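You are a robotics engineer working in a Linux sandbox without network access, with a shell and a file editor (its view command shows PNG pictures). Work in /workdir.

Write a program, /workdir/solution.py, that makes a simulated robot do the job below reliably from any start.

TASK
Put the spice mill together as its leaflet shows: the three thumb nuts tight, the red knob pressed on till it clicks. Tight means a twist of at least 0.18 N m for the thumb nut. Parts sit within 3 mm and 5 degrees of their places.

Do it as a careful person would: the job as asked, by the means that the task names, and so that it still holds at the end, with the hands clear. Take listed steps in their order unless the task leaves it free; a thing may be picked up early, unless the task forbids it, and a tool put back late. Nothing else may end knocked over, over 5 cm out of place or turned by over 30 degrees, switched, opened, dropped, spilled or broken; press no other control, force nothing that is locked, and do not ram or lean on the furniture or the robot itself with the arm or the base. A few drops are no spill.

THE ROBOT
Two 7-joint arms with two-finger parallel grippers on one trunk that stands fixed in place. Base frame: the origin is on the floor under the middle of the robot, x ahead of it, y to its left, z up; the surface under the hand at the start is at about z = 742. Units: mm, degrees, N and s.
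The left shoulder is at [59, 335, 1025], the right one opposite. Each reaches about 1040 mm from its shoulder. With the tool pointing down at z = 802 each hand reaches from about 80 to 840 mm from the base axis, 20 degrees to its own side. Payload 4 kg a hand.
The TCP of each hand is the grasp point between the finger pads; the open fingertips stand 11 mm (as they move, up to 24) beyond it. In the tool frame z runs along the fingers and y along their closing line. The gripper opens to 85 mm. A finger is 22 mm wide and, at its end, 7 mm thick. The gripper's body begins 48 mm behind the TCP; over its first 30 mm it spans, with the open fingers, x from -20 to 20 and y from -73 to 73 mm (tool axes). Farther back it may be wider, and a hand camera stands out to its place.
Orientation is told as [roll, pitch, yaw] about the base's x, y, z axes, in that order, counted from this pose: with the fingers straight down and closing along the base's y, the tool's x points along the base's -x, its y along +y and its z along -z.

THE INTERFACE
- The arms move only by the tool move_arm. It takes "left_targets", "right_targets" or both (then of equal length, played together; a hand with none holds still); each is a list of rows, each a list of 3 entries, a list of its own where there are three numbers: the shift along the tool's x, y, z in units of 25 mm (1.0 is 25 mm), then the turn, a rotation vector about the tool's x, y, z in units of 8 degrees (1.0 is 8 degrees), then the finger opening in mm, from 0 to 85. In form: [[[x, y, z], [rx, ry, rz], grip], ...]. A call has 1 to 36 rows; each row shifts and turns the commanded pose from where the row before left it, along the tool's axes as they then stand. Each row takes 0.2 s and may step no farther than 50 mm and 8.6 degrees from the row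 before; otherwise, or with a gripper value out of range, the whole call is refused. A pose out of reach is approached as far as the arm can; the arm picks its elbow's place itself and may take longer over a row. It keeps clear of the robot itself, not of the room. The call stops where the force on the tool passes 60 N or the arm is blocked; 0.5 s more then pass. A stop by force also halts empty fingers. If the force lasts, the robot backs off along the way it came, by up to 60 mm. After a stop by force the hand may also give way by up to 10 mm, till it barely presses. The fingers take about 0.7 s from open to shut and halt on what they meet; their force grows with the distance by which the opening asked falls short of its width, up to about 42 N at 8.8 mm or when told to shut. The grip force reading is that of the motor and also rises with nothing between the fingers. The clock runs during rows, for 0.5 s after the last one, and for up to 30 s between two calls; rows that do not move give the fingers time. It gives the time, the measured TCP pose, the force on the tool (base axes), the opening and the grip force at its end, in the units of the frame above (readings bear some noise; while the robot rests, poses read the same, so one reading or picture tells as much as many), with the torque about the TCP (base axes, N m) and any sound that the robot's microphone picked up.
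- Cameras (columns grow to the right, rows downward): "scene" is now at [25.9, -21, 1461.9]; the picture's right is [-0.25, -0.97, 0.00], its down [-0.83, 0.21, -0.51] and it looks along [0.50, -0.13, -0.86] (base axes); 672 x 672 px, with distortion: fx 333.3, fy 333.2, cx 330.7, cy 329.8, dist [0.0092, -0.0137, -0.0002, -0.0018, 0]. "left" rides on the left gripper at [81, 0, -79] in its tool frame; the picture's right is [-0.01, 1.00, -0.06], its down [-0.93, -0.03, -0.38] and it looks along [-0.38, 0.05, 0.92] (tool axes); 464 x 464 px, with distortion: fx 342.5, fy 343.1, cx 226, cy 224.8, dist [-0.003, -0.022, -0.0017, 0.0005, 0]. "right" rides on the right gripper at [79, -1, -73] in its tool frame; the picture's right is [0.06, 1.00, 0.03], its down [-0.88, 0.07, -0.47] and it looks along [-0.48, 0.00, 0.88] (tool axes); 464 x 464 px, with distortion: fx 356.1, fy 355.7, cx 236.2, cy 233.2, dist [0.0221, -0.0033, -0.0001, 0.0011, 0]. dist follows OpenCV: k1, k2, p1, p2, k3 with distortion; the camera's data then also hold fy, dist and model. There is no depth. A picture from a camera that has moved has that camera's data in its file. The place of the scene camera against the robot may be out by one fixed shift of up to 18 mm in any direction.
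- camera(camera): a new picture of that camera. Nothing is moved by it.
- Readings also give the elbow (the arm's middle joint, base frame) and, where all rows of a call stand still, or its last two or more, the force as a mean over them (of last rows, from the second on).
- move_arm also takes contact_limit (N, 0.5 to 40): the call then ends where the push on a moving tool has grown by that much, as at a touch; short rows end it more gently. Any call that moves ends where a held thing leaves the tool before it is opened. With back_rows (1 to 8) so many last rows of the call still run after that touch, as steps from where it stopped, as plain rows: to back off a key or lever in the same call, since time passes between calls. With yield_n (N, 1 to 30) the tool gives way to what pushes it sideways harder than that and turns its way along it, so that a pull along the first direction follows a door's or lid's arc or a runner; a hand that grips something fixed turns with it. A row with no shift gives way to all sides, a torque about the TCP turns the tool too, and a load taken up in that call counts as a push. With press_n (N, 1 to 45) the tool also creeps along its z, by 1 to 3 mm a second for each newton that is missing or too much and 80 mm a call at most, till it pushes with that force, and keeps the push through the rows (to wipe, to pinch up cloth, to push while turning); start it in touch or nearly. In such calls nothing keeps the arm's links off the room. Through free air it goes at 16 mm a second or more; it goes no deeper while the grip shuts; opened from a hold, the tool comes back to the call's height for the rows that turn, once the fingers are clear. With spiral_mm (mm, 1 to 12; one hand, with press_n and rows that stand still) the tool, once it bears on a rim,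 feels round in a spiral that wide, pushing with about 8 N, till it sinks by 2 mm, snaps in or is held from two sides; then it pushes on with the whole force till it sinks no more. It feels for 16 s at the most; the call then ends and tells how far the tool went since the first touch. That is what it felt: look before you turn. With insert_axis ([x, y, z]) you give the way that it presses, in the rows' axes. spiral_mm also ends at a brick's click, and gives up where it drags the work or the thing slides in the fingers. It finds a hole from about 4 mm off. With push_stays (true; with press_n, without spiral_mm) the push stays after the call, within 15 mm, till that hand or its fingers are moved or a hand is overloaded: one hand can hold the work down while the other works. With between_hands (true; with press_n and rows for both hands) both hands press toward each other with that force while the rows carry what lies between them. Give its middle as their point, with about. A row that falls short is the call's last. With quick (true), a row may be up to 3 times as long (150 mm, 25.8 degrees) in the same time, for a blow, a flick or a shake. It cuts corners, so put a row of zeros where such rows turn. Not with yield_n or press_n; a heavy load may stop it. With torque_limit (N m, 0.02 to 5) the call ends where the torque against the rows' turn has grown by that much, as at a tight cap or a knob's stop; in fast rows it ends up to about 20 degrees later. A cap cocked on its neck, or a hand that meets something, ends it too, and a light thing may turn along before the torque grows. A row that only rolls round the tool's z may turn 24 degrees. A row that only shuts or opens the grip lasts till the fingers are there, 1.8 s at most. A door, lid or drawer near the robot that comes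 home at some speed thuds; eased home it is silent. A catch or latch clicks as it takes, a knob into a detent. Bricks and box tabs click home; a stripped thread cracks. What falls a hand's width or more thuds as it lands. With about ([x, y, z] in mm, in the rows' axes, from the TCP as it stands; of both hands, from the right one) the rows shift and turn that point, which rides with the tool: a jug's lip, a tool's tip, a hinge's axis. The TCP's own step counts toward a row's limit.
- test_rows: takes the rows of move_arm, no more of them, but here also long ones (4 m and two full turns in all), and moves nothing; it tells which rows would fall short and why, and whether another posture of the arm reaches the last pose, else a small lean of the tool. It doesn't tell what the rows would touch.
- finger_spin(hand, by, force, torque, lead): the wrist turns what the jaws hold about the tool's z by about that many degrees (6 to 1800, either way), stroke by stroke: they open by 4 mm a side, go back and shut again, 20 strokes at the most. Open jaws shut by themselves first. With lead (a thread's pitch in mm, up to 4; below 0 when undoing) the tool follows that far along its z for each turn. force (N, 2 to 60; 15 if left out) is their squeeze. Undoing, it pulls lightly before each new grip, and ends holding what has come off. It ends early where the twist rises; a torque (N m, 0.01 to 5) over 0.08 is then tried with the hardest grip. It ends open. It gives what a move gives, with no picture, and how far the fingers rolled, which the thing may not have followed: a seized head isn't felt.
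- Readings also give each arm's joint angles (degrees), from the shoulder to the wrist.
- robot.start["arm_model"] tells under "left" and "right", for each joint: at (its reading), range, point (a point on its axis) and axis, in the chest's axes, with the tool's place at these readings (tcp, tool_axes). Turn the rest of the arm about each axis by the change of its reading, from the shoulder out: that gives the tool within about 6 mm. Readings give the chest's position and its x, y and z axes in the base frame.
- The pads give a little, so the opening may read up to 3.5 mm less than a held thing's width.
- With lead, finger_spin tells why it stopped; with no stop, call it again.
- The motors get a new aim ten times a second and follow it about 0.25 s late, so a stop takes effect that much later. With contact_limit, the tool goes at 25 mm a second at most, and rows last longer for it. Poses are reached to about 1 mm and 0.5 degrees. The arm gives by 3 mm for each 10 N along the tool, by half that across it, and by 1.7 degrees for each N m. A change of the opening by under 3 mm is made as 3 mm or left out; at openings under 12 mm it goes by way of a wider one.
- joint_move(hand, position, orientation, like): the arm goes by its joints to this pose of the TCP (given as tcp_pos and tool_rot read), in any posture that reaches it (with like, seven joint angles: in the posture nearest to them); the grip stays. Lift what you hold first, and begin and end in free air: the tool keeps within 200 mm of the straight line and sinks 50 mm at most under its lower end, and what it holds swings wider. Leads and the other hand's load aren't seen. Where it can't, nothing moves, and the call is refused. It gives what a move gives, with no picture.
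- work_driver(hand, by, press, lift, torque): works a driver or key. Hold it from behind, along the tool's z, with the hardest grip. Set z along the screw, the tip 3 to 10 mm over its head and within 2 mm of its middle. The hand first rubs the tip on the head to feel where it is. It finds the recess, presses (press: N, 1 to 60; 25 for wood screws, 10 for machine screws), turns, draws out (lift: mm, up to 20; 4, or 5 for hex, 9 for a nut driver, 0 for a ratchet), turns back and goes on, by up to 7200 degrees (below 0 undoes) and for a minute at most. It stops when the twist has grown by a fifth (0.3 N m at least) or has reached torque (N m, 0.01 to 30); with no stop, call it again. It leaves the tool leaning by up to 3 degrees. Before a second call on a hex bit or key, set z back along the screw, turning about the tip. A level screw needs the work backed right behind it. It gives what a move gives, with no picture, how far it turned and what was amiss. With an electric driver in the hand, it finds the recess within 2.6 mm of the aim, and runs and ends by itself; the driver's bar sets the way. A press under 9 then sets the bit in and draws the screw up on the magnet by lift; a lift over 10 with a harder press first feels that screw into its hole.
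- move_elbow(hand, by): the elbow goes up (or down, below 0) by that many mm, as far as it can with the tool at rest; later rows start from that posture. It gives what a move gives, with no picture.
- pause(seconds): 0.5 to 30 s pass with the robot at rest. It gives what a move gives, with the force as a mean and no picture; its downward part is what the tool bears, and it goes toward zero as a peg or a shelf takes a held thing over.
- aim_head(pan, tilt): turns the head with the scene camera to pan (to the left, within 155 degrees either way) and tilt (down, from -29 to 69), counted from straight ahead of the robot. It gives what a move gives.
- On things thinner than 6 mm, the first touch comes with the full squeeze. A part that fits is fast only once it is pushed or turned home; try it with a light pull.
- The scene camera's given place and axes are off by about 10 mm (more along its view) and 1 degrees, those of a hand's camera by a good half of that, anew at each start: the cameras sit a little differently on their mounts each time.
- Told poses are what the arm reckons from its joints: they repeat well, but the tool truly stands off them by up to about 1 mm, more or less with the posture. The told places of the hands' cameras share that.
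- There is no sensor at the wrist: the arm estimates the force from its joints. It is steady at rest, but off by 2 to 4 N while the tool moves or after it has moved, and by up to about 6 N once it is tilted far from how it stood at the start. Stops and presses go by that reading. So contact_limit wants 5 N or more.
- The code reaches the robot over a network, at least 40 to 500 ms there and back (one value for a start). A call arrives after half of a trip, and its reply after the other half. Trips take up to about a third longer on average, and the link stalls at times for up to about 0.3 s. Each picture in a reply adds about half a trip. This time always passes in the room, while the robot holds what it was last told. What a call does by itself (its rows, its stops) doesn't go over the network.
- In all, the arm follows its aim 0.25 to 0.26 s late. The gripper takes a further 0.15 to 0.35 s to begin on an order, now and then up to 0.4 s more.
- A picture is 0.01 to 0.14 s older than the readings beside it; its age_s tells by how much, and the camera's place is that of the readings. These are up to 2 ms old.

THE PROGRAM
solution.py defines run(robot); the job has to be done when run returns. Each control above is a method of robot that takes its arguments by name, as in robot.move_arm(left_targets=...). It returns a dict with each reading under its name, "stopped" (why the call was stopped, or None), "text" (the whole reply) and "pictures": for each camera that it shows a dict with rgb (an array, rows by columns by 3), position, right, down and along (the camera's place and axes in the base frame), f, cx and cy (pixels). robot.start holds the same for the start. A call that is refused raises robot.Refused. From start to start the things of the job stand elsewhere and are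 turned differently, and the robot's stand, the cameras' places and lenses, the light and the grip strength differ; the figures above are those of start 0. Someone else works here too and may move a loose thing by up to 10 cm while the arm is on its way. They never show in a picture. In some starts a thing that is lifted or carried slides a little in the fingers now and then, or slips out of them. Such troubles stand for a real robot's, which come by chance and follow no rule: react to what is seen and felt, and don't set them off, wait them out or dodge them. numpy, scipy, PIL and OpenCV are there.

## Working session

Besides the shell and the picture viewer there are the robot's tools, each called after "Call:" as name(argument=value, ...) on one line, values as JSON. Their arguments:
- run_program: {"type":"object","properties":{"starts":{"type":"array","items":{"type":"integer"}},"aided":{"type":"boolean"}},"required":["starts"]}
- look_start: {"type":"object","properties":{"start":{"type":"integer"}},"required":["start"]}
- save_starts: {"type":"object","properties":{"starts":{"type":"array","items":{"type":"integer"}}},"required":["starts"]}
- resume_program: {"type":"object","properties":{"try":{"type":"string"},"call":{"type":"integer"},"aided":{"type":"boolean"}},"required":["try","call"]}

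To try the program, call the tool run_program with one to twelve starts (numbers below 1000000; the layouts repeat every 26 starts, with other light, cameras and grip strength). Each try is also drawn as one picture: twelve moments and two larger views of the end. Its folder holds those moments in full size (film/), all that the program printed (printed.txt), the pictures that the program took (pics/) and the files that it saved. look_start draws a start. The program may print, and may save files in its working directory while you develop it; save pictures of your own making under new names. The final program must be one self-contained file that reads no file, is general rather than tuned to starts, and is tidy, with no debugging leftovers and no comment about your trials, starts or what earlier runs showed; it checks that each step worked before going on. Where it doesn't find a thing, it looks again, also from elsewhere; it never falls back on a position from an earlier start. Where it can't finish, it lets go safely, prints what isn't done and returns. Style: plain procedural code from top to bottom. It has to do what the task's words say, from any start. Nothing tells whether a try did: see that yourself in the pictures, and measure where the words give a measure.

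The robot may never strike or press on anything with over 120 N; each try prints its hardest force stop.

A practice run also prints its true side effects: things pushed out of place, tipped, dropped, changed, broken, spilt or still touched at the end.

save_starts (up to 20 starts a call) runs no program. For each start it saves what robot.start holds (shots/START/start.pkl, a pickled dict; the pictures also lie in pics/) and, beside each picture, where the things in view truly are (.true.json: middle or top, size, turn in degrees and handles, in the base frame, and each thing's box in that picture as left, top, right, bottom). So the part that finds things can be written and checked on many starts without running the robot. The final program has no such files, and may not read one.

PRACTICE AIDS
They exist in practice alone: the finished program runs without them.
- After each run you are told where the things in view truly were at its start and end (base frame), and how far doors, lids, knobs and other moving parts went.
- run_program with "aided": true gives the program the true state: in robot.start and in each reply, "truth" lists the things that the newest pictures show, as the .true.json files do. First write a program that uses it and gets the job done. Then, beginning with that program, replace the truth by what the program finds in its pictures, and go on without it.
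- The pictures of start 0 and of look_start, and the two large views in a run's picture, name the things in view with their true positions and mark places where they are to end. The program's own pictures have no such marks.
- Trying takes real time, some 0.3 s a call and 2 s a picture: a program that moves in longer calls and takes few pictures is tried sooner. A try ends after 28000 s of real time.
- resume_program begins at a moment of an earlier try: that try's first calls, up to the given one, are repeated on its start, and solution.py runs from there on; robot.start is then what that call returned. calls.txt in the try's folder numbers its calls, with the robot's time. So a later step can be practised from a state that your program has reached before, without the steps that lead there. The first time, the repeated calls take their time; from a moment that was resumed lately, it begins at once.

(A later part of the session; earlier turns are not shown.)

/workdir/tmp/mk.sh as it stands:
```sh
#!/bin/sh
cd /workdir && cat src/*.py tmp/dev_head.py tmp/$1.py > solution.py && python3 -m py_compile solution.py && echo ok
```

Call:
run_program(starts=[30,32,35,38])

```text
start 30: the program ran to its end; ended at 1579 s after 602 calls; force stops 0; side effects: none; picture: runs/031_start30/film.png
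truly, at the start (base frame, mm): spice mill body middle [477.0, -76.0, 820.0], turned -176.0 degrees; mill drawer middle [439.0, 53.0, 763.0], turned 101.0 degrees; grinding ring middle [535.0, -357.0, 755.0], turned 141.0 degrees; grinding cone middle [717.0, 125.0, 761.0], turned 7.0 degrees; brass hopper middle [622.0, -362.0, 773.0], turned 60.0 degrees; spindle sleeve middle [656.0, -219.0, 766.0], turned 116.0 degrees; hopper cover middle [572.0, 164.0, 756.0], turned 155.0 degrees; crank middle [448.0, -292.0, 757.0], turned -155.0 degrees; thumb nut middle [729.0, -128.0, 754.0], turned -94.0 degrees; thumb nut middle [505.0, -194.0, 754.0], turned -49.0 degrees; thumb nut middle [599.0, -149.0, 754.0], turned -128.0 degrees; crank knob middle [475.0, 151.0, 758.0], turned -69.0 degrees; red napkin middle [648.0, 316.0, 772.0], its own corners [[695.0, 409.0, 748.0], [625.0, 346.0, 747.0], [635.0, 203.0, 747.0], [702.0, 357.0, 747.0]], 17% lying open
truly, at the end (base frame, mm): spice mill body middle [475.0, -79.0, 820.0], turned -177.0 degrees; mill drawer middle [474.0, -76.0, 771.0], turned -177.0 degrees; brass hopper middle [475.0, -88.0, 831.0], turned -178.0 degrees; hopper cover middle [476.0, -89.0, 861.0], turned 29.0 degrees; crank middle [438.0, -90.0, 882.0], turned -178.0 degrees; thumb nut middle [475.0, -88.0, 887.0], turned -159.0 degrees; thumb nut middle [412.0, -91.0, 817.0], turned -132.0 degrees; thumb nut middle [539.0, -86.0, 817.0], turned -152.0 degrees; crank knob middle [400.0, -91.0, 895.0], turned 166.0 degrees; red napkin middle [648.0, 316.0, 772.0], its own corners [[695.0, 409.0, 748.0], [625.0, 346.0, 747.0], [635.0, 203.0, 747.0], [702.0, 357.0, 747.0]], 17% lying open; charcoal basket middle [388.0, -818.0, 772.0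], turned -62.0 degrees; pepper skewer middle [620.0, -816.0, 761.0], turned -99.0 degrees
Setback: the cone is no longer where it was
The mill is put together: the three nuts are tight and the knob has clicked.

start 32: the program ran to its end; ended at 2369 s after 891 calls; force stops 0; side effects: none; picture: runs/031_start32/film.png
truly, at the start (base frame, mm): spice mill body middle [630.0, -9.0, 813.0], turned -86.0 degrees; mill drawer middle [363.0, 261.0, 752.0], turned -134.0 degrees; grinding ring middle [510.0, 24.0, 744.0], turned -45.0 degrees; grinding cone middle [544.0, 211.0, 750.0], turned 52.0 degrees; brass hopper middle [742.0, -271.0, 763.0], turned -70.0 degrees; spindle sleeve middle [722.0, 164.0, 755.0], turned 116.0 degrees; hopper cover middle [650.0, 271.0, 744.0], turned -133.0 degrees; crank middle [753.0, 36.0, 746.0], turned -78.0 degrees; thumb nut middle [741.0, -120.0, 742.0], turned -77.0 degrees; thumb nut middle [479.0, 101.0, 742.0], turned 160.0 degrees; thumb nut middle [512.0, -46.0, 742.0], turned -39.0 degrees; crank knob middle [627.0, 191.0, 747.0], turned 146.0 degrees; red napkin middle [648.0, 442.0, 759.0], its own corners [[685.0, 539.0, 736.0], [622.0, 469.0, 735.0], [647.0, 328.0, 735.0], [698.0, 488.0, 735.0]], 17% lying open
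truly, at the end (base frame, mm): spice mill body middle [617.0, -139.0, 813.0], turned -90.0 degrees; mill drawer middle [614.0, -139.0, 760.0], turned -90.0 degrees; brass hopper middle [628.0, -139.0, 826.0], turned -89.0 degrees; hopper cover middle [628.0, -138.0, 858.0], turned 79.0 degrees; crank middle [627.0, -179.0, 881.0], turned -90.0 degrees; thumb nut middle [628.0, -139.0, 887.0], turned 142.0 degrees; thumb nut middle [627.0, -70.0, 810.0], turned -163.0 degrees; thumb nut middle [628.0, -207.0, 810.0], turned -150.0 degrees; crank knob middle [627.0, -220.0, 895.0], turned -136.0 degrees; red napkin middle [648.0, 442.0, 759.0], its own corners [[685.0, 539.0, 736.0], [622.0, 469.0, 735.0], [647.0, 328.0, 735.0], [698.0, 488.0, 735.0]], 17% lying open; charcoal basket middle [520.0, -769.0, 760.0], turned -84.0 degrees; pepper skewer middle [711.0, -692.0, 750.0], turned -86.0 degrees; mince skewer middle [697.0, -733.0, 750.0], turned -84.0 degrees; oblong plate middle [697.0, -733.0, 737.0], turned -84.0 degrees; chicken skewer middle [702.0, -780.0, 750.0], turned -84.0 degrees
Setback: the ring is not in the fingers
Setback: the right hand did not get where it should: stopped in row 9 (right hand): the held thing left the tool; the commanded pose is now the measured one
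Setback: the right hand did not get where it should: stopped in row 5 (right hand): the held thing left the tool; the commanded pose is now the measured one
Setback: the right hand did not get where it should: stopped in row 4 (right hand): the held thing left the tool; the commanded pose is now the measured one
The mill is put together: the three nuts are tight and the knob has clicked.

start 35: the program ran to its end; ended at 1688 s after 665 calls; force stops 0; side effects: none; picture: runs/031_start35/film.png
truly, at the start (base frame, mm): spice mill body middle [693.0, 35.0, 825.0], turned -98.0 degrees; mill drawer middle [820.0, 15.0, 763.0], turned 174.0 degrees; grinding ring middle [450.0, 337.0, 755.0], turned -35.0 degrees; grinding cone middle [633.0, 209.0, 761.0], turned 106.0 degrees; brass hopper middle [703.0, -313.0, 774.0], turned 138.0 degrees; spindle sleeve middle [515.0, 227.0, 766.0], turned -29.0 degrees; hopper cover middle [574.0, 278.0, 755.0], turned 83.0 degrees; crank middle [641.0, -208.0, 757.0], turned 40.0 degrees; thumb nut middle [590.0, -81.0, 753.0], turned 58.0 degrees; thumb nut middle [566.0, -295.0, 753.0], turned -109.0 degrees; thumb nut middle [827.0, -211.0, 753.0], turned -70.0 degrees; crank knob middle [549.0, 117.0, 758.0], turned -1.0 degrees; red napkin middle [693.0, 465.0, 770.0], its own corners [[730.0, 562.0, 747.0], [668.0, 492.0, 746.0], [692.0, 351.0, 746.0], [743.0, 511.0, 746.0]], 17% lying open
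truly, at the end (base frame, mm): spice mill body middle [563.0, 39.0, 825.0], turned -97.0 degrees; mill drawer middle [560.0, 40.0, 771.0], turned -97.0 degrees; brass hopper middle [573.0, 38.0, 838.0], turned 83.0 degrees; hopper cover middle [573.0, 38.0, 870.0], turned 162.0 degrees; crank middle [568.0, -3.0, 893.0], turned -98.0 degrees; thumb nut middle [582.0, 107.0, 822.0], turned -166.0 degrees; thumb nut middle [565.0, -31.0, 822.0], turned -156.0 degrees; thumb nut middle [573.0, 38.0, 900.0], turned 149.0 degrees; crank knob middle [563.0, -44.0, 908.0], turned 157.0 degrees; charcoal basket middle [555.0, -709.0, 770.0], turned -65.0 degrees; red napkin middle [693.0, 465.0, 770.0], its own corners [[730.0, 562.0, 747.0], [668.0, 492.0, 746.0], [692.0, 351.0, 746.0], [743.0, 511.0, 746.0]], 17% lying open; pepper skewer middle [747.0, -696.0, 760.0], turned -34.0 degrees
Setback: the nut is no longer where it was
The mill is put together: the three nuts are tight and the knob has clicked.

start 38: the program ran to its end; ended at 1762 s after 674 calls; force stops 0; side effects: none; picture: runs/031_start38/film.png
truly, at the start (base frame, mm): spice mill body middle [685.0, -140.0, 829.0], turned -92.0 degrees; mill drawer middle [523.0, 2.0, 766.0], turned -112.0 degrees; grinding ring middle [409.0, -330.0, 757.0], turned 169.0 degrees; grinding cone middle [727.0, 60.0, 763.0], turned 109.0 degrees; brass hopper middle [681.0, -350.0, 777.0], turned 177.0 degrees; spindle sleeve middle [535.0, 62.0, 769.0], turned -114.0 degrees; hopper cover middle [677.0, 101.0, 758.0], turned -97.0 degrees; crank middle [555.0, -143.0, 759.0], turned -119.0 degrees; thumb nut middle [627.0, 27.0, 755.0], turned 56.0 degrees; thumb nut middle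 [380.0, 38.0, 755.0], turned -59.0 degrees; thumb nut middle [470.0, -175.0, 755.0], turned -60.0 degrees; crank knob middle [718.0, 185.0, 760.0], turned 39.0 degrees
truly, at the end (base frame, mm): spice mill body middle [662.0, -174.0, 829.0], turned -93.0 degrees; mill drawer middle [659.0, -174.0, 774.0], turned -93.0 degrees; brass hopper middle [673.0, -174.0, 842.0], turned 86.0 degrees; hopper cover middle [674.0, -174.0, 875.0], turned -86.0 degrees; crank middle [670.0, -216.0, 899.0], turned -94.0 degrees; thumb nut middle [673.0, -174.0, 905.0], turned -109.0 degrees; thumb nut middle [669.0, -245.0, 826.0], turned -30.0 degrees; thumb nut middle [677.0, -104.0, 826.0], turned 163.0 degrees; crank knob middle [667.0, -258.0, 913.0], turned 149.0 degrees; pepper skewer middle [561.0, -796.0, 762.0], turned -79.0 degrees; red napkin middle [712.0, 327.0, 772.0], its own corners [[763.0, 417.0, 749.0], [691.0, 358.0, 748.0], [694.0, 215.0, 748.0], [768.0, 365.0, 748.0]], 17% lying open; mince skewer middle [582.0, -841.0, 762.0], turned -92.0 degrees; charcoal basket middle [402.0, -851.0, 771.0], turned -92.0 degrees; oblong plate middle [582.0, -841.0, 751.0], turned -92.0 degrees
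Setback: the right hand did not get where it should: stopped in row 6 (right hand): the held thing left the tool; the commanded pose is now the measured one
The mill is put together: the three nuts are tight and the knob has clicked.
```

View /workdir/runs/031_start32/film.png

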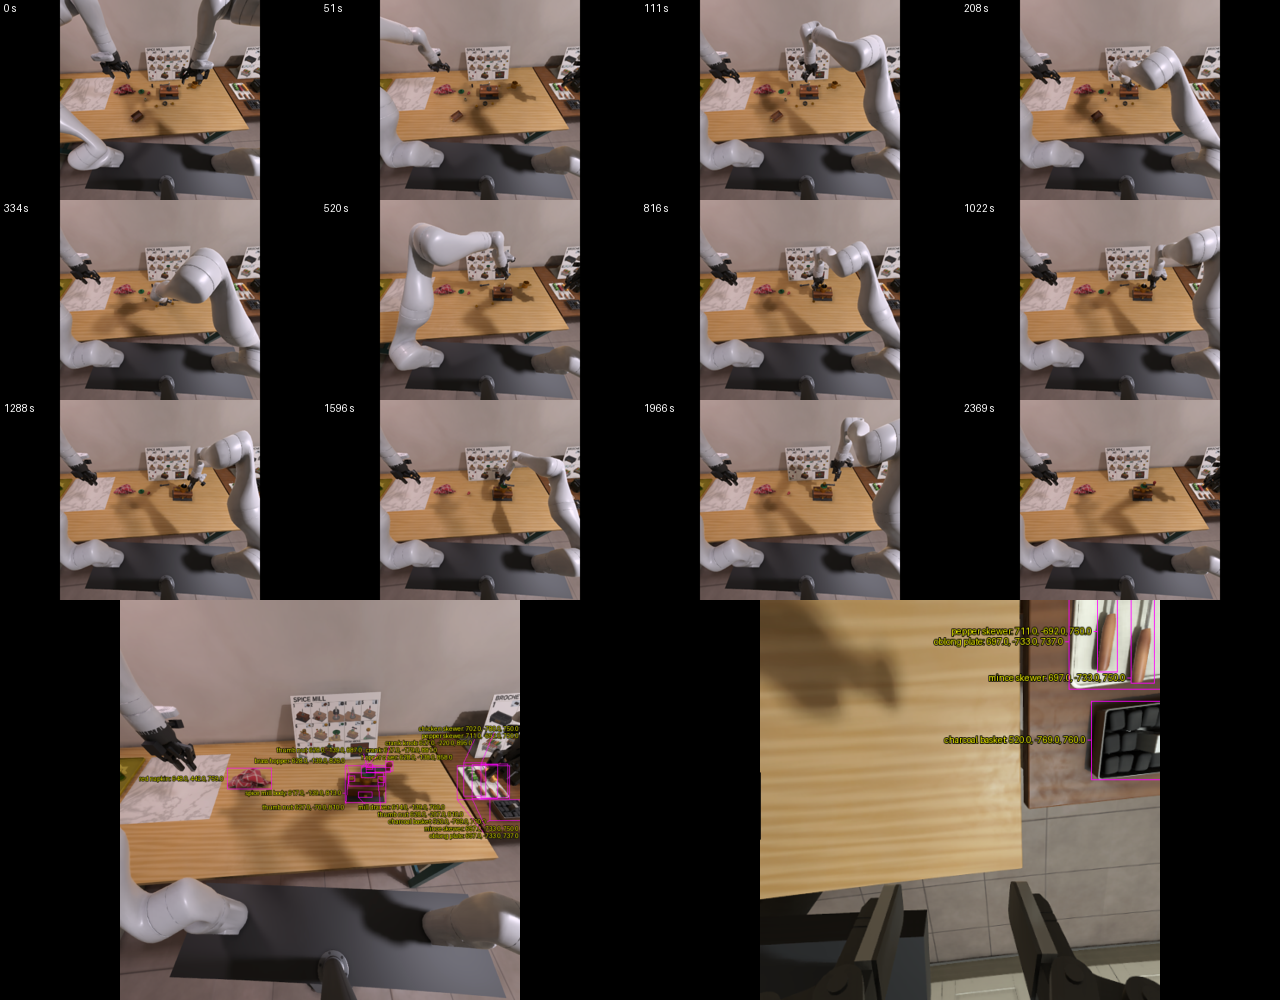

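```bash
cd /workdir; ls runs/031_start32 runs/031_start32/film; ls runs/031_start32/pics | wc -l; cp solution.py tmp/final_031.py; df -h /workdir | tail -1
```

```text
runs/031_start32:
calls.txt
film
film.png
pics
printed.txt
solution.py

runs/031_start32/film:
00_0s.png
01_51s.png
02_111s.png
03_208s.png
04_334s.png
05_520s.png
06_816s.png
07_1022s.png
08_1288s.png
09_1596s.png
10_1966s.png
11_2369s.png
420
/dev/vda        252G  4.2G   77G   6% /
```

Call:
run_program(starts=[13,14,15,16,17,18])

```text
start 13: the program ran to its end; ended at 1550 s after 635 calls; force stops 0; side effects: none; picture: runs/032_start13/film.png
truly, at the start (base frame, mm): spice mill body middle [582.0, -72.0, 814.0], turned 139.0 degrees; mill drawer middle [458.0, 250.0, 755.0], turned 103.0 degrees; grinding ring middle [772.0, 302.0, 747.0], turned -85.0 degrees; grinding cone middle [726.0, -14.0, 753.0], turned -135.0 degrees; brass hopper middle [715.0, -344.0, 766.0], turned 1.0 degrees; spindle sleeve middle [715.0, 243.0, 758.0], turned -57.0 degrees; hopper cover middle [628.0, 110.0, 748.0], turned -21.0 degrees; crank middle [407.0, -178.0, 749.0], turned -171.0 degrees; thumb nut middle [437.0, -29.0, 745.0], turned -28.0 degrees; thumb nut middle [562.0, -366.0, 745.0], turned 96.0 degrees; thumb nut middle [535.0, 80.0, 745.0], turned -59.0 degrees; crank knob middle [644.0, 209.0, 750.0], turned -125.0 degrees; spice mill leaflet middle [895.0, 65.0, 862.0], turned -90.0 degrees; red napkin middle [667.0, 441.0, 763.0], its own corners [[715.0, 533.0, 740.0], [645.0, 470.0, 739.0], [653.0, 328.0, 739.0], [721.0, 480.0, 739.0]], 17% lying open
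truly, at the end (base frame, mm): spice mill body middle [583.0, -72.0, 814.0], turned 139.0 degrees; mill drawer middle [585.0, -70.0, 763.0], turned 139.0 degrees; brass hopper middle [572.0, -89.0, 835.0], turned 143.0 degrees; spindle sleeve middle [576.0, -80.0, 849.0], turned -84.0 degrees; hopper cover middle [628.0, 110.0, 748.0], turned -21.0 degrees; crank middle [407.0, -178.0, 749.0], turned -171.0 degrees; thumb nut middle [437.0, -29.0, 745.0], turned -28.0 degrees; thumb nut middle [562.0, -366.0, 745.0], turned 96.0 degrees; thumb nut middle [535.0, 80.0, 745.0], turned -59.0 degrees; crank knob middle [644.0, 209.0, 750.0], turned -125.0 degrees; red napkin middle [667.0, 441.0, 763.0], its own corners [[715.0, 533.0, 740.0], [645.0, 470.0, 739.0], [653.0, 328.0, 739.0], [721.0, 480.0, 739.0]], 17% lying open; pepper skewer middle [609.0, -688.0, 752.0], turned -96.0 degrees; charcoal basket middle [399.0, -748.0, 763.0], turned -90.0 degrees; mince skewer middle [604.0, -736.0, 752.0], turned -96.0 degrees; oblong plate middle [604.0, -736.0, 741.0], turned -96.0 degrees; chicken skewer middle [579.0, -780.0, 752.0], turned -90.0 degrees
Setback: the hopper does not sit where it should
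Setback: the hopper is no longer where it was
Setback: the hopper is no longer where it was
Stopped at fitting the hopper: the hopper is nowhere to be seen. Not done: fitting the hopper, screwing the first nut on, tightening the first nut, screwing the second nut on, tightening the second nut, fitting the cover, fitting the crank, screwing the top nut on, squaring the crank, tightening the top nut, pressing the knob on, checking that the top nut is still tight

start 14: the program ran to its end; ended at 789 s after 431 calls; force stops 3, the hardest at 81 N; side effects: none; picture: runs/032_start14/film.png
truly, at the start (base frame, mm): spice mill body middle [500.0, -56.0, 812.0], turned 28.0 degrees; mill drawer middle [429.0, 202.0, 751.0], turned -87.0 degrees; grinding ring middle [749.0, -4.0, 743.0], turned -68.0 degrees; grinding cone middle [670.0, 152.0, 749.0], turned 141.0 degrees; brass hopper middle [722.0, -360.0, 762.0], turned -7.0 degrees; spindle sleeve middle [887.0, 177.0, 754.0], turned 38.0 degrees; hopper cover middle [789.0, 292.0, 743.0], turned -179.0 degrees; crank middle [448.0, -393.0, 745.0], turned 151.0 degrees; thumb nut middle [674.0, -16.0, 741.0], turned -150.0 degrees; thumb nut middle [655.0, -258.0, 741.0], turned -37.0 degrees; thumb nut middle [659.0, -162.0, 741.0], turned -17.0 degrees; crank knob middle [605.0, 141.0, 746.0], turned -152.0 degrees; red napkin middle [657.0, 391.0, 758.0], its own corners [[704.0, 484.0, 735.0], [635.0, 420.0, 734.0], [645.0, 278.0, 734.0], [711.0, 432.0, 734.0]], 17% lying open
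truly, at the end (base frame, mm): spice mill body middle [500.0, -56.0, 812.0], turned 28.0 degrees; grinding ring middle [495.0, -47.0, 806.0], turned -160.0 degrees; grinding cone middle [495.0, -47.0, 812.0], turned 44.0 degrees; brass hopper middle [722.0, -360.0, 762.0], turned -7.0 degrees; spindle sleeve middle [898.0, 206.0, 754.0], turned 26.0 degrees; hopper cover middle [789.0, 292.0, 743.0], turned -179.0 degrees; crank middle [448.0, -393.0, 745.0], turned 151.0 degrees; thumb nut middle [674.0, -16.0, 741.0], turned -150.0 degrees; thumb nut middle [655.0, -258.0, 741.0], turned -37.0 degrees; thumb nut middle [659.0, -162.0, 741.0], turned -17.0 degrees; crank knob middle [603.0, 144.0, 746.0], turned 152.0 degrees; red napkin middle [657.0, 391.0, 758.0], its own corners [[704.0, 484.0, 735.0], [635.0, 420.0, 734.0], [645.0, 278.0, 734.0], [711.0, 432.0, 734.0]], 17% lying open; pepper skewer middle [600.0, -755.0, 748.0], turned -91.0 degrees; charcoal basket middle [408.0, -801.0, 758.0], turned -90.0 degrees; mince skewer middle [599.0, -803.0, 748.0], turned -91.0 degrees; oblong plate middle [599.0, -803.0, 737.0], turned -91.0 degrees
Setback: the drawer does not go in
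Setback: the cone is not in the fingers
Setback: the right hand did not get where it should: stopped in row 5 (right hand): the held thing left the tool; the commanded pose is now the measured one
Setback: the fingers met something beside the sleeve
Setback: the fingers met something beside the sleeve
Setback: the fingers met something beside the sleeve
Setback: the fingers met something beside the sleeve
Setback: the sleeve is no longer where it was
Setback: the fingers met something beside the sleeve
Setback: the fingers met something beside the sleeve
Stopped at fitting the sleeve: it went wrong too often. Not done: fitting the sleeve, fitting the hopper, screwing the first nut on, tightening the first nut, screwing the second nut on, tightening the second nut, fitting the cover, fitting the crank, screwing the top nut on, squaring the crank, tightening the top nut, pressing the knob on, checking that the top nut is still tight

start 15: the program ran to its end; ended at 1682 s after 639 calls; force stops 0; side effects: none; picture: runs/032_start15/film.png
truly, at the start (base frame, mm): spice mill body middle [504.0, -98.0, 822.0], turned -13.0 degrees; mill drawer middle [422.0, -286.0, 761.0], turned 46.0 degrees; grinding ring middle [457.0, -211.0, 753.0], turned -40.0 degrees; grinding cone middle [728.0, -174.0, 759.0], turned -143.0 degrees; brass hopper middle [693.0, -412.0, 771.0], turned -101.0 degrees; spindle sleeve middle [702.0, 73.0, 764.0], turned -150.0 degrees; hopper cover middle [934.0, -19.0, 753.0], turned 81.0 degrees; crank middle [660.0, -600.0, 755.0], turned 155.0 degrees; thumb nut middle [614.0, -195.0, 751.0], turned -172.0 degrees; thumb nut middle [497.0, 107.0, 751.0], turned 123.0 degrees; thumb nut middle [539.0, -333.0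, 751.0], turned -141.0 degrees; crank knob middle [728.0, -228.0, 756.0], turned -108.0 degrees; red napkin middle [685.0, 187.0, 768.0], its own corners [[736.0, 277.0, 745.0], [664.0, 218.0, 744.0], [666.0, 75.0, 744.0], [741.0, 225.0, 744.0]], 17% lying open; spice mill leaflet middle [881.0, -283.0, 867.0], turned -89.0 degrees
truly, at the end (base frame, mm): spice mill body middle [463.0, -19.0, 822.0], turned -16.0 degrees; mill drawer middle [463.0, -22.0, 769.0], turned -16.0 degrees; brass hopper middle [466.0, -9.0, 835.0], turned -16.0 degrees; hopper cover middle [465.0, -9.0, 866.0], turned 87.0 degrees; crank middle [504.0, -20.0, 889.0], turned -16.0 degrees; thumb nut middle [531.0, -28.0, 819.0], turned 122.0 degrees; thumb nut middle [400.0, 10.0, 819.0], turned -155.0 degrees; thumb nut middle [465.0, -9.0, 895.0], turned 48.0 degrees; crank knob middle [543.0, -31.0, 903.0], turned 29.0 degrees
The mill is put together: the three nuts are tight and the knob has clicked.

start 16: the program ran to its end; ended at 537 s after 254 calls; force stops 0; side effects: none; picture: runs/032_start16/film.png
truly, at the start (base frame, mm): spice mill body middle [703.0, -11.0, 821.0], turned 107.0 degrees; mill drawer middle [517.0, 83.0, 765.0], turned -52.0 degrees; grinding ring middle [395.0, -105.0, 757.0], turned -83.0 degrees; grinding cone middle [832.0, 175.0, 763.0], turned -134.0 degrees; brass hopper middle [749.0, -310.0, 775.0], turned 79.0 degrees; spindle sleeve middle [506.0, 291.0, 767.0], turned 143.0 degrees; hopper cover middle [546.0, -88.0, 757.0], turned -132.0 degrees; crank middle [454.0, -366.0, 759.0], turned -43.0 degrees; thumb nut middle [557.0, -204.0, 755.0], turned 73.0 degrees; thumb nut middle [676.0, -237.0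, 755.0], turned 143.0 degrees; thumb nut middle [645.0, 144.0, 755.0], turned 43.0 degrees; crank knob middle [697.0, 191.0, 760.0], turned -120.0 degrees
truly, at the end (base frame, mm): spice mill body middle [536.0, -73.0, 821.0], turned 100.0 degrees; mill drawer middle [548.0, 131.0, 765.0], turned -22.0 degrees; grinding ring middle [395.0, -105.0, 757.0], turned -83.0 degrees; grinding cone middle [832.0, 175.0, 763.0], turned -134.0 degrees; brass hopper middle [749.0, -310.0, 775.0], turned 79.0 degrees; spindle sleeve middle [506.0, 291.0, 767.0], turned 143.0 degrees; hopper cover middle [441.0, 159.0, 757.0], turned -131.0 degrees; crank middle [454.0, -366.0, 759.0], turned -43.0 degrees; thumb nut middle [557.0, -204.0, 755.0], turned 73.0 degrees; thumb nut middle [676.0, -237.0, 755.0], turned 143.0 degrees; thumb nut middle [645.0, 144.0, 755.0], turned 43.0 degrees; crank knob middle [697.0, 191.0, 760.0], turned -120.0 degrees; pepper skewer middle [577.0, -732.0, 763.0], turned -93.0 degrees; mince skewer middle [574.0, -780.0, 763.0], turned -93.0 degrees; red napkin middle [738.0, 378.0, 773.0], its own corners [[793.0, 466.0, 750.0], [718.0, 410.0, 749.0], [714.0, 267.0, 749.0], [795.0, 413.0, 749.0]], 17% lying open; oblong plate middle [574.0, -780.0, 751.0], turned -93.0 degrees
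Setback: the body is not where it should be
Setback: the left hand did not get where it should: stopped in row 7 (left hand): the held thing left the tool; the commanded pose is now the measured one
Stopped at putting the drawer in: the drawer cannot be held the way it has to go on. Not done: putting the drawer in, fitting the ring, fitting the cone, fitting the sleeve, fitting the hopper, screwing the first nut on, tightening the first nut, screwing the second nut on, tightening the second nut, fitting the cover, fitting the crank, screwing the top nut on, squaring the crank, tightening the top nut, pressing the knob on, checking that the top nut is still tight

start 17: the program ran to its end; ended at 1667 s after 660 calls; force stops 0; side effects: none; picture: runs/032_start17/film.png
truly, at the start (base frame, mm): spice mill body middle [616.0, -74.0, 826.0], turned -96.0 degrees; mill drawer middle [666.0, 120.0, 766.0], turned 33.0 degrees; grinding ring middle [535.0, -285.0, 758.0], turned -177.0 degrees; grinding cone middle [582.0, 243.0, 764.0], turned -169.0 degrees; brass hopper middle [619.0, -272.0, 776.0], turned -71.0 degrees; spindle sleeve middle [532.0, 118.0, 769.0], turned 65.0 degrees; hopper cover middle [763.0, -178.0, 758.0], turned -131.0 degrees; crank middle [438.0, -238.0, 760.0], turned 63.0 degrees; thumb nut middle [492.0, -77.0, 756.0], turned -152.0 degrees; thumb nut middle [519.0, -195.0, 756.0], turned -118.0 degrees; thumb nut middle [707.0, 218.0, 756.0], turned 26.0 degrees; crank knob middle [447.0, 103.0, 761.0], turned 110.0 degrees
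truly, at the end (base frame, mm): spice mill body middle [616.0, -74.0, 826.0], turned -96.0 degrees; mill drawer middle [613.0, -74.0, 774.0], turned -96.0 degrees; brass hopper middle [626.0, -75.0, 838.0], turned -96.0 degrees; hopper cover middle [626.0, -76.0, 869.0], turned -167.0 degrees; crank middle [622.0, -114.0, 892.0], turned -97.0 degrees; thumb nut middle [619.0, -142.0, 823.0], turned 163.0 degrees; thumb nut middle [634.0, -9.0, 823.0], turned -4.0 degrees; thumb nut middle [626.0, -75.0, 898.0], turned 4.0 degrees; crank knob middle [617.0, -155.0, 905.0], turned 143.0 degrees; red napkin middle [664.0, 393.0, 773.0], its own corners [[710.0, 485.0, 750.0], [641.0, 422.0, 749.0], [652.0, 279.0, 749.0], [718.0, 433.0, 749.0]], 17% lying open; charcoal basket middle [427.0, -746.0, 774.0], turned -31.0 degrees; pepper skewer middle [657.0, -746.0, 764.0], turned -109.0 degrees; mince skewer middle [641.0, -792.0, 764.0], turned -109.0 degrees; oblong plate middle [641.0, -792.0, 752.0], turned -109.0 degrees; chicken skewer middle [626.0, -837.0, 764.0], turned -109.0 degrees
Setback: the drawer does not go in
The mill is put together: the three nuts are tight and the knob has clicked.

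start 18: the program ran to its end; ended at 1887 s after 781 calls; force stops 0; side effects: none; picture: runs/032_start18/film.png
truly, at the start (base frame, mm): spice mill body middle [657.0, -22.0, 826.0], turned -33.0 degrees; mill drawer middle [587.0, 238.0, 762.0], turned -86.0 degrees; grinding ring middle [636.0, -331.0, 754.0], turned -82.0 degrees; grinding cone middle [700.0, 96.0, 760.0], turned -8.0 degrees; brass hopper middle [687.0, -207.0, 773.0], turned -159.0 degrees; spindle sleeve middle [732.0, 261.0, 765.0], turned -100.0 degrees; hopper cover middle [818.0, 329.0, 754.0], turned -155.0 degrees; crank middle [454.0, 58.0, 756.0], turned -50.0 degrees; thumb nut middle [474.0, -124.0, 751.0], turned -174.0 degrees; thumb nut middle [535.0, -235.0, 751.0], turned -14.0 degrees; thumb nut middle [730.0, 180.0, 751.0], turned -78.0 degrees; crank knob middle [413.0, 232.0, 757.0], turned -83.0 degrees
truly, at the end (base frame, mm): spice mill body middle [513.0, 18.0, 826.0], turned -33.0 degrees; mill drawer middle [512.0, 15.0, 771.0], turned -33.0 degrees; brass hopper middle [518.0, 27.0, 840.0], turned -33.0 degrees; hopper cover middle [519.0, 28.0, 873.0], turned 140.0 degrees; crank middle [554.0, 4.0, 896.0], turned -34.0 degrees; thumb nut middle [578.0, -12.0, 823.0], turned -101.0 degrees; thumb nut middle [459.0, 67.0, 823.0], turned -98.0 degrees; thumb nut middle [519.0, 27.0, 903.0], turned -158.0 degrees; crank knob middle [589.0, -20.0, 911.0], turned 116.0 degrees; red napkin middle [644.0, 448.0, 769.0], its own corners [[687.0, 542.0, 746.0], [620.0, 477.0, 745.0], [635.0, 335.0, 745.0], [696.0, 490.0, 745.0]], 17% lying open; pepper skewer middle [589.0, -699.0, 759.0], turned -93.0 degrees; charcoal basket middle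 [430.0, -751.0, 768.0], turned -88.0 degrees; mince skewer middle [609.0, -727.0, 759.0], turned -88.0 degrees; oblong plate middle [609.0, -727.0, 747.0], turned -88.0 degrees; chicken skewer middle [611.0, -775.0, 759.0], turned -88.0 degrees
Setback: the body is not in the fingers
Setback: the body is not in the fingers
Setback: the left hand did not get where it should: stopped in row 7 (left hand): the held thing left the tool; the commanded pose is now the measured one
The mill is put together: the three nuts are tight and the knob has clicked.
```

```bash
cd /workdir && for s in 13 14 16; do ls runs/032_start$s/pics/*.png | wc -l; done; ls runs/032_start13/pics/*.png | xargs -n1 basename | tr '\n' ' '; cat tmp/mont.py tmp/lib.py
```

```text
237
135
82
000_left.png 000_right.png 000_scene.png 007_left.png 009_left.png 011_left.png 014_left.png 019_right.png 022_right.png 024_right.png 026_right.png 032_left.png 034_left.png 037_left.png 039_left.png 042_left.png 044_left.png 051_right.png 053_right.png 056_right.png 058_right.png 061_right.png 063_right.png 067_right.png 070_right.png 072_right.png 076_right.png 082_left.png 084_left.png 087_left.png 089_left.png 092_left.png 095_left.png 100_left.png 102_left.png 105_left.png 116_left.png 126_left.png 128_left.png 131_left.png 138_left.png 142_left.png 145_left.png 152_left.png 155_left.png 159_left.png 164_left.png 167_left.png 171_left.png 176_left.png 179_left.png 181_left.png 183_left.png 185_left.png 189_left.png 192_left.png 198_left.png 201_left.png 204_left.png 209_left.png 214_right.png 217_right.png 229_right.png 232_right.png 235_right.png 251_right.png 254_right.png 256_right.png 258_right.png 261_right.png 266_right.png 268_right.png 271_right.png 275_right.png 277_right.png 279_right.png 282_right.png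 285_right.png 288_right.png 290_right.png 293_right.png 296_right.png 298_right.png 300_right.png 304_right.png 307_left.png 309_left.png 311_left.png 313_left.png 315_left.png 317_left.png 323_right.png 325_right.png 327_right.png 330_right.png 332_right.png 334_right.png 339_right.png 341_right.png 343_right.png 346_right.png 349_right.png 352_right.png 354_right.png 357_right.png 360_right.png 362_right.png 364_right.png 368_right.png 371_left.png 373_left.png 375_left.png 377_left.png 379_left.png 382_left.png 387_right.png 389_right.png 391_right.png 394_right.png 396_right.png 398_right.png 401_right.png 404_right.png 406_right.png 409_right.png 412_left.png 414_left.png 416_left.png 418_left.png 420_left.png 422_left.png 425_right.png 428_right.png 430_right.png 432_right.png 434_right.png 436_right.png 440_right.png 442_right.png 445_right.png 448_right.png 451_right.png 453_right.png 455_right.png 458_right.png 462_left.png 466_left.png 468_left.png 470_left.png 472_left.png 474_left.png 476_left.png 479_left.png 483_left.png 485_left.png 487_left.png 490_left.png 494_left.png 498_left.png 500_left.png 502_left.png 504_left.png 507_left.png 509_left.png 511_left.png 513_left.png 516_left.png 518_left.png 521_left.png 524_left.png 526_left.png 528_left.png 531_left.png 533_left.png 535_left.png 537_left.png 539_left.png 541_left.png 543_left.png 548_right.png 550_right.png 552_right.png 555_right.png 557_right.png 559_right.png 563_right.png 565_right.png 567_right.png 570_right.png 574_right.png 576_right.png 578_right.png 581_right.png 584_left.png 586_left.png 588_left.png 590_left.png 592_left.png 595_left.png 599_right.png 601_right.png 603_right.png 605_right.png 608_right.png 611_right.png 614_right.png 616_right.png 618_right.png 621_right.png 624_right.png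 626_right.png 628_right.png 631_right.png 636_left.png 638_left.png 640_left.png 642_left.png 644_left.png 646_left.png 649_right.png 651_right.png 653_right.png 655_right.png 657_right.png 659_right.png 662_right.png 664_right.png 666_right.png 670_right.png 673_right.png 676_right.png 678_right.png 681_right.png 684_right.png 686_right.png 688_right.png 691_right.png import sys, cv2, numpy as np
def mont(files, out, cols=3, crop=None, scale=1.0):
    ims=[]
    for f in files:
        im=cv2.imread(f) if isinstance(f,str) else f
        if crop: im=im[crop[1]:crop[3],crop[0]:crop[2]]
        if scale!=1: im=cv2.resize(im,None,fx=scale,fy=scale,interpolation=cv2.INTER_CUBIC if scale>1 else cv2.INTER_AREA)
        ims.append(im)
    h=max(i.shape[0] for i in ims); w=max(i.shape[1] for i in ims)
    rows=(len(ims)+cols-1)//cols
    M=np.zeros((rows*h,cols*w,3),np.uint8)
    for k,i in enumerate(ims):
        M[k//cols*h:k//cols*h+i.shape[0],k%cols*w:k%cols*w+i.shape[1]]=i
    cv2.imwrite(out,M)
if __name__=='__main__':
    mont(sys.argv[4:],sys.argv[1],int(sys.argv[2]),None,float(sys.argv[3]))
import os
os.environ['OMP_NUM_THREADS']='1'; os.environ['OPENBLAS_NUM_THREADS']='1'
import glob, pickle, sys, time
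sys.path.insert(0,'/workdir/tmp')
from mont import mont
for _f in sorted(glob.glob('/workdir/src/*.py')):
    exec(compile(open(_f).read(), _f, 'exec'))
np.set_printoptions(precision=2, suppress=True, linewidth=200)
def say(*a): print(*[round(float(x),2) if isinstance(x,(float,np.floating)) else x for x in a],flush=True)
def true_off(*a): return ""
CEN={'body':(0,-10,77),'drawer':(0,-8,17),'ring':(0,0,9),'cone':(0,0,15),'sleeve':(0,0,20),'hopper':(0,0,27.5),'cover':(0,0,9.5),'crank':(39.5,0,11),'nut':(0,0,7),'knob':(0,0,16.7)}
def load(run):
    d=pickle.load(open(run+'/data.pkl','rb'))
    now.mount={}; V=[]; now.wood={h:[] for h in HANDS}
    for e in d['views']:
        if e['hand'] not in now.mount or e['tag']=='fingers': now.mount[e['hand']]=inverse(e['tool'])@camera_pose(e['pic'])
    now.told_mount=dict(now.mount)
    for e in d['views']:
        v=make_view(e['hand'],e['pic'],e['opening']); v.tag=e['tag']; V.append(v)
    bt=[t for t in d['truth'] if t['name'].endswith('body')][0]
    s=sum(bt['size'])/(180+130+154)
    T=[]
    for t in d['truth']:
        k=t['name'].split()[-1]
        if k in CEN:
            R=turn((0,0,t['yaw']))
            T.append(SimpleNamespace(kind=k,pose=pose(np.array(t['centre'])-s*R@CEN[k],R),centre=np.array(t['centre'])))
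    return V,T,s,bt['foot_top_z'][0]
def draw(view,seens,N=None,gamma=.7):
    im=(255*(view.rgb[:,:,::-1]/255.).clip(0,1)**gamma).astype(np.uint8)
    P=np.vstack([s.pixels for s in seens])
    if N is None: M=np.array([[1.,0,0],[0,1,0]]); N=232
    else:
        lo,hi=P.min(0),P.max(0); c=(lo+hi)/2; r=(hi-lo).max()*.55+5
        M=np.array([[N/r,0,N-c[0]*N/r],[0,N/r,N-c[1]*N/r]])
    im=cv2.warpAffine(im,M,(2*N,2*N),flags=cv2.INTER_CUBIC)
    for s,col in zip(seens,[(255,255,0),(0,255,0),(255,0,255),(0,0,255)]*9):
        for q in s.pixels@M[:,:2].T+M[:,2]: cv2.circle(im,(int(round(q[0])),int(round(q[1]))),1,col,-1)
    return im
RUNS=sorted(glob.glob('/workdir/runs/011_*'))
OLD=sorted(glob.glob('/workdir/runs/009_*')+glob.glob('/workdir/runs/010_*'))
def calibrated(run):
    V,T,s,z=load(run); now.scale=s; now.table=z
    FV=[]
    for h in HANDS:
        F=[v for v in V if v.hand==h and v.tag=='survey']+[v for v in V if v.hand==h and v.tag=='fingers'][:2]
        sc,sh=slide([sighting(v,finger_shape(v.opening),inverse(now.mount[h])) for v in (F[-3:] if len(F)>5 else F[-1:])],grid(13,1.3,18))
        m0=now.mount[h]; m=shifted(m0,-sh@F[-1].tool[:3,:3])
        x=fit([(v,finger_shape(v.opening),None) for v in F],lambda x:[inverse(moved_by(m,x))]*len(F),[5,5,5,.1,.1,.1],(5,4,3,2,2))
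        now.mount[h]=moved_by(m,x); FV+=F[-4:]
    mf=dict(now.mount); now.mf=mf
    B=[v for v in V if v.tag=='body']
    b=[t for t in T if t.kind=='body'][0]; b.pose[2,3]=z
    def state(x):
        return {h:moved_by(mf[h],x[6*i:6*i+6]) for i,h in enumerate(HANDS)}, moved_by(b.pose,[*x[12:15],0,0,x[15]]), s+x[16]/100
    def placings(x):
        m,P,sc=state(x)
        return [inverse(shifted(v.tool,x[17+3*i:20+3*i])@m[v.hand])@sized(P,sc) for i,v in enumerate(B)]+[inverse(m[v.hand]) for v in FV]
    x=fit([(v,SHAPES['body'],[]) for v in B]+[(v,finger_shape(v.opening),None) for v in FV],placings,[5,5,5,1,1,1]*2+[9,9,9,9,9]+[.3]*24,(8,6,4,3,2,2))
    now.mount,b.pose,now.scale=state(x); now.table=b.pose[2,3]
    return V,T
import json
def cp(path):
    n,d=pickle.load(open(path,'rb')); vars(now).update(d); return n
def picview(run,call,opening):
    calls=[int(l.split()[0]) for l in open(run+'/calls.txt') if 'camera' in l]
    pics=sorted((f for f in glob.glob(run+'/pics/*.png') if '/000_' not in f),key=lambda f:int(os.path.basename(f).split('_')[0]))
    f=pics[calls.index(call)]; p=json.load(open(f[:-3]+'json')); p['rgb']=cv2.imread(f)[:,:,::-1]
    return make_view(f.split('_')[-1][:-4],p,opening)
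def fits(run):
    out=[]; f=open(run+'/fits.pkl','rb')
    while True:
        try: out.append(pickle.load(f))
        except EOFError: return out
```

```bash
cd /workdir && P=runs/032_start13/pics; python3 tmp/mont.py tmp/m.png 4 0.8 $P/214_right.png $P/217_right.png $P/229_right.png $P/232_right.png $P/235_right.png $P/251_right.png $P/254_right.png $P/256_right.png $P/258_right.png $P/261_right.png $P/285_right.png $P/288_right.png; sh tmp/mk.sh full
```

```text
ok
```

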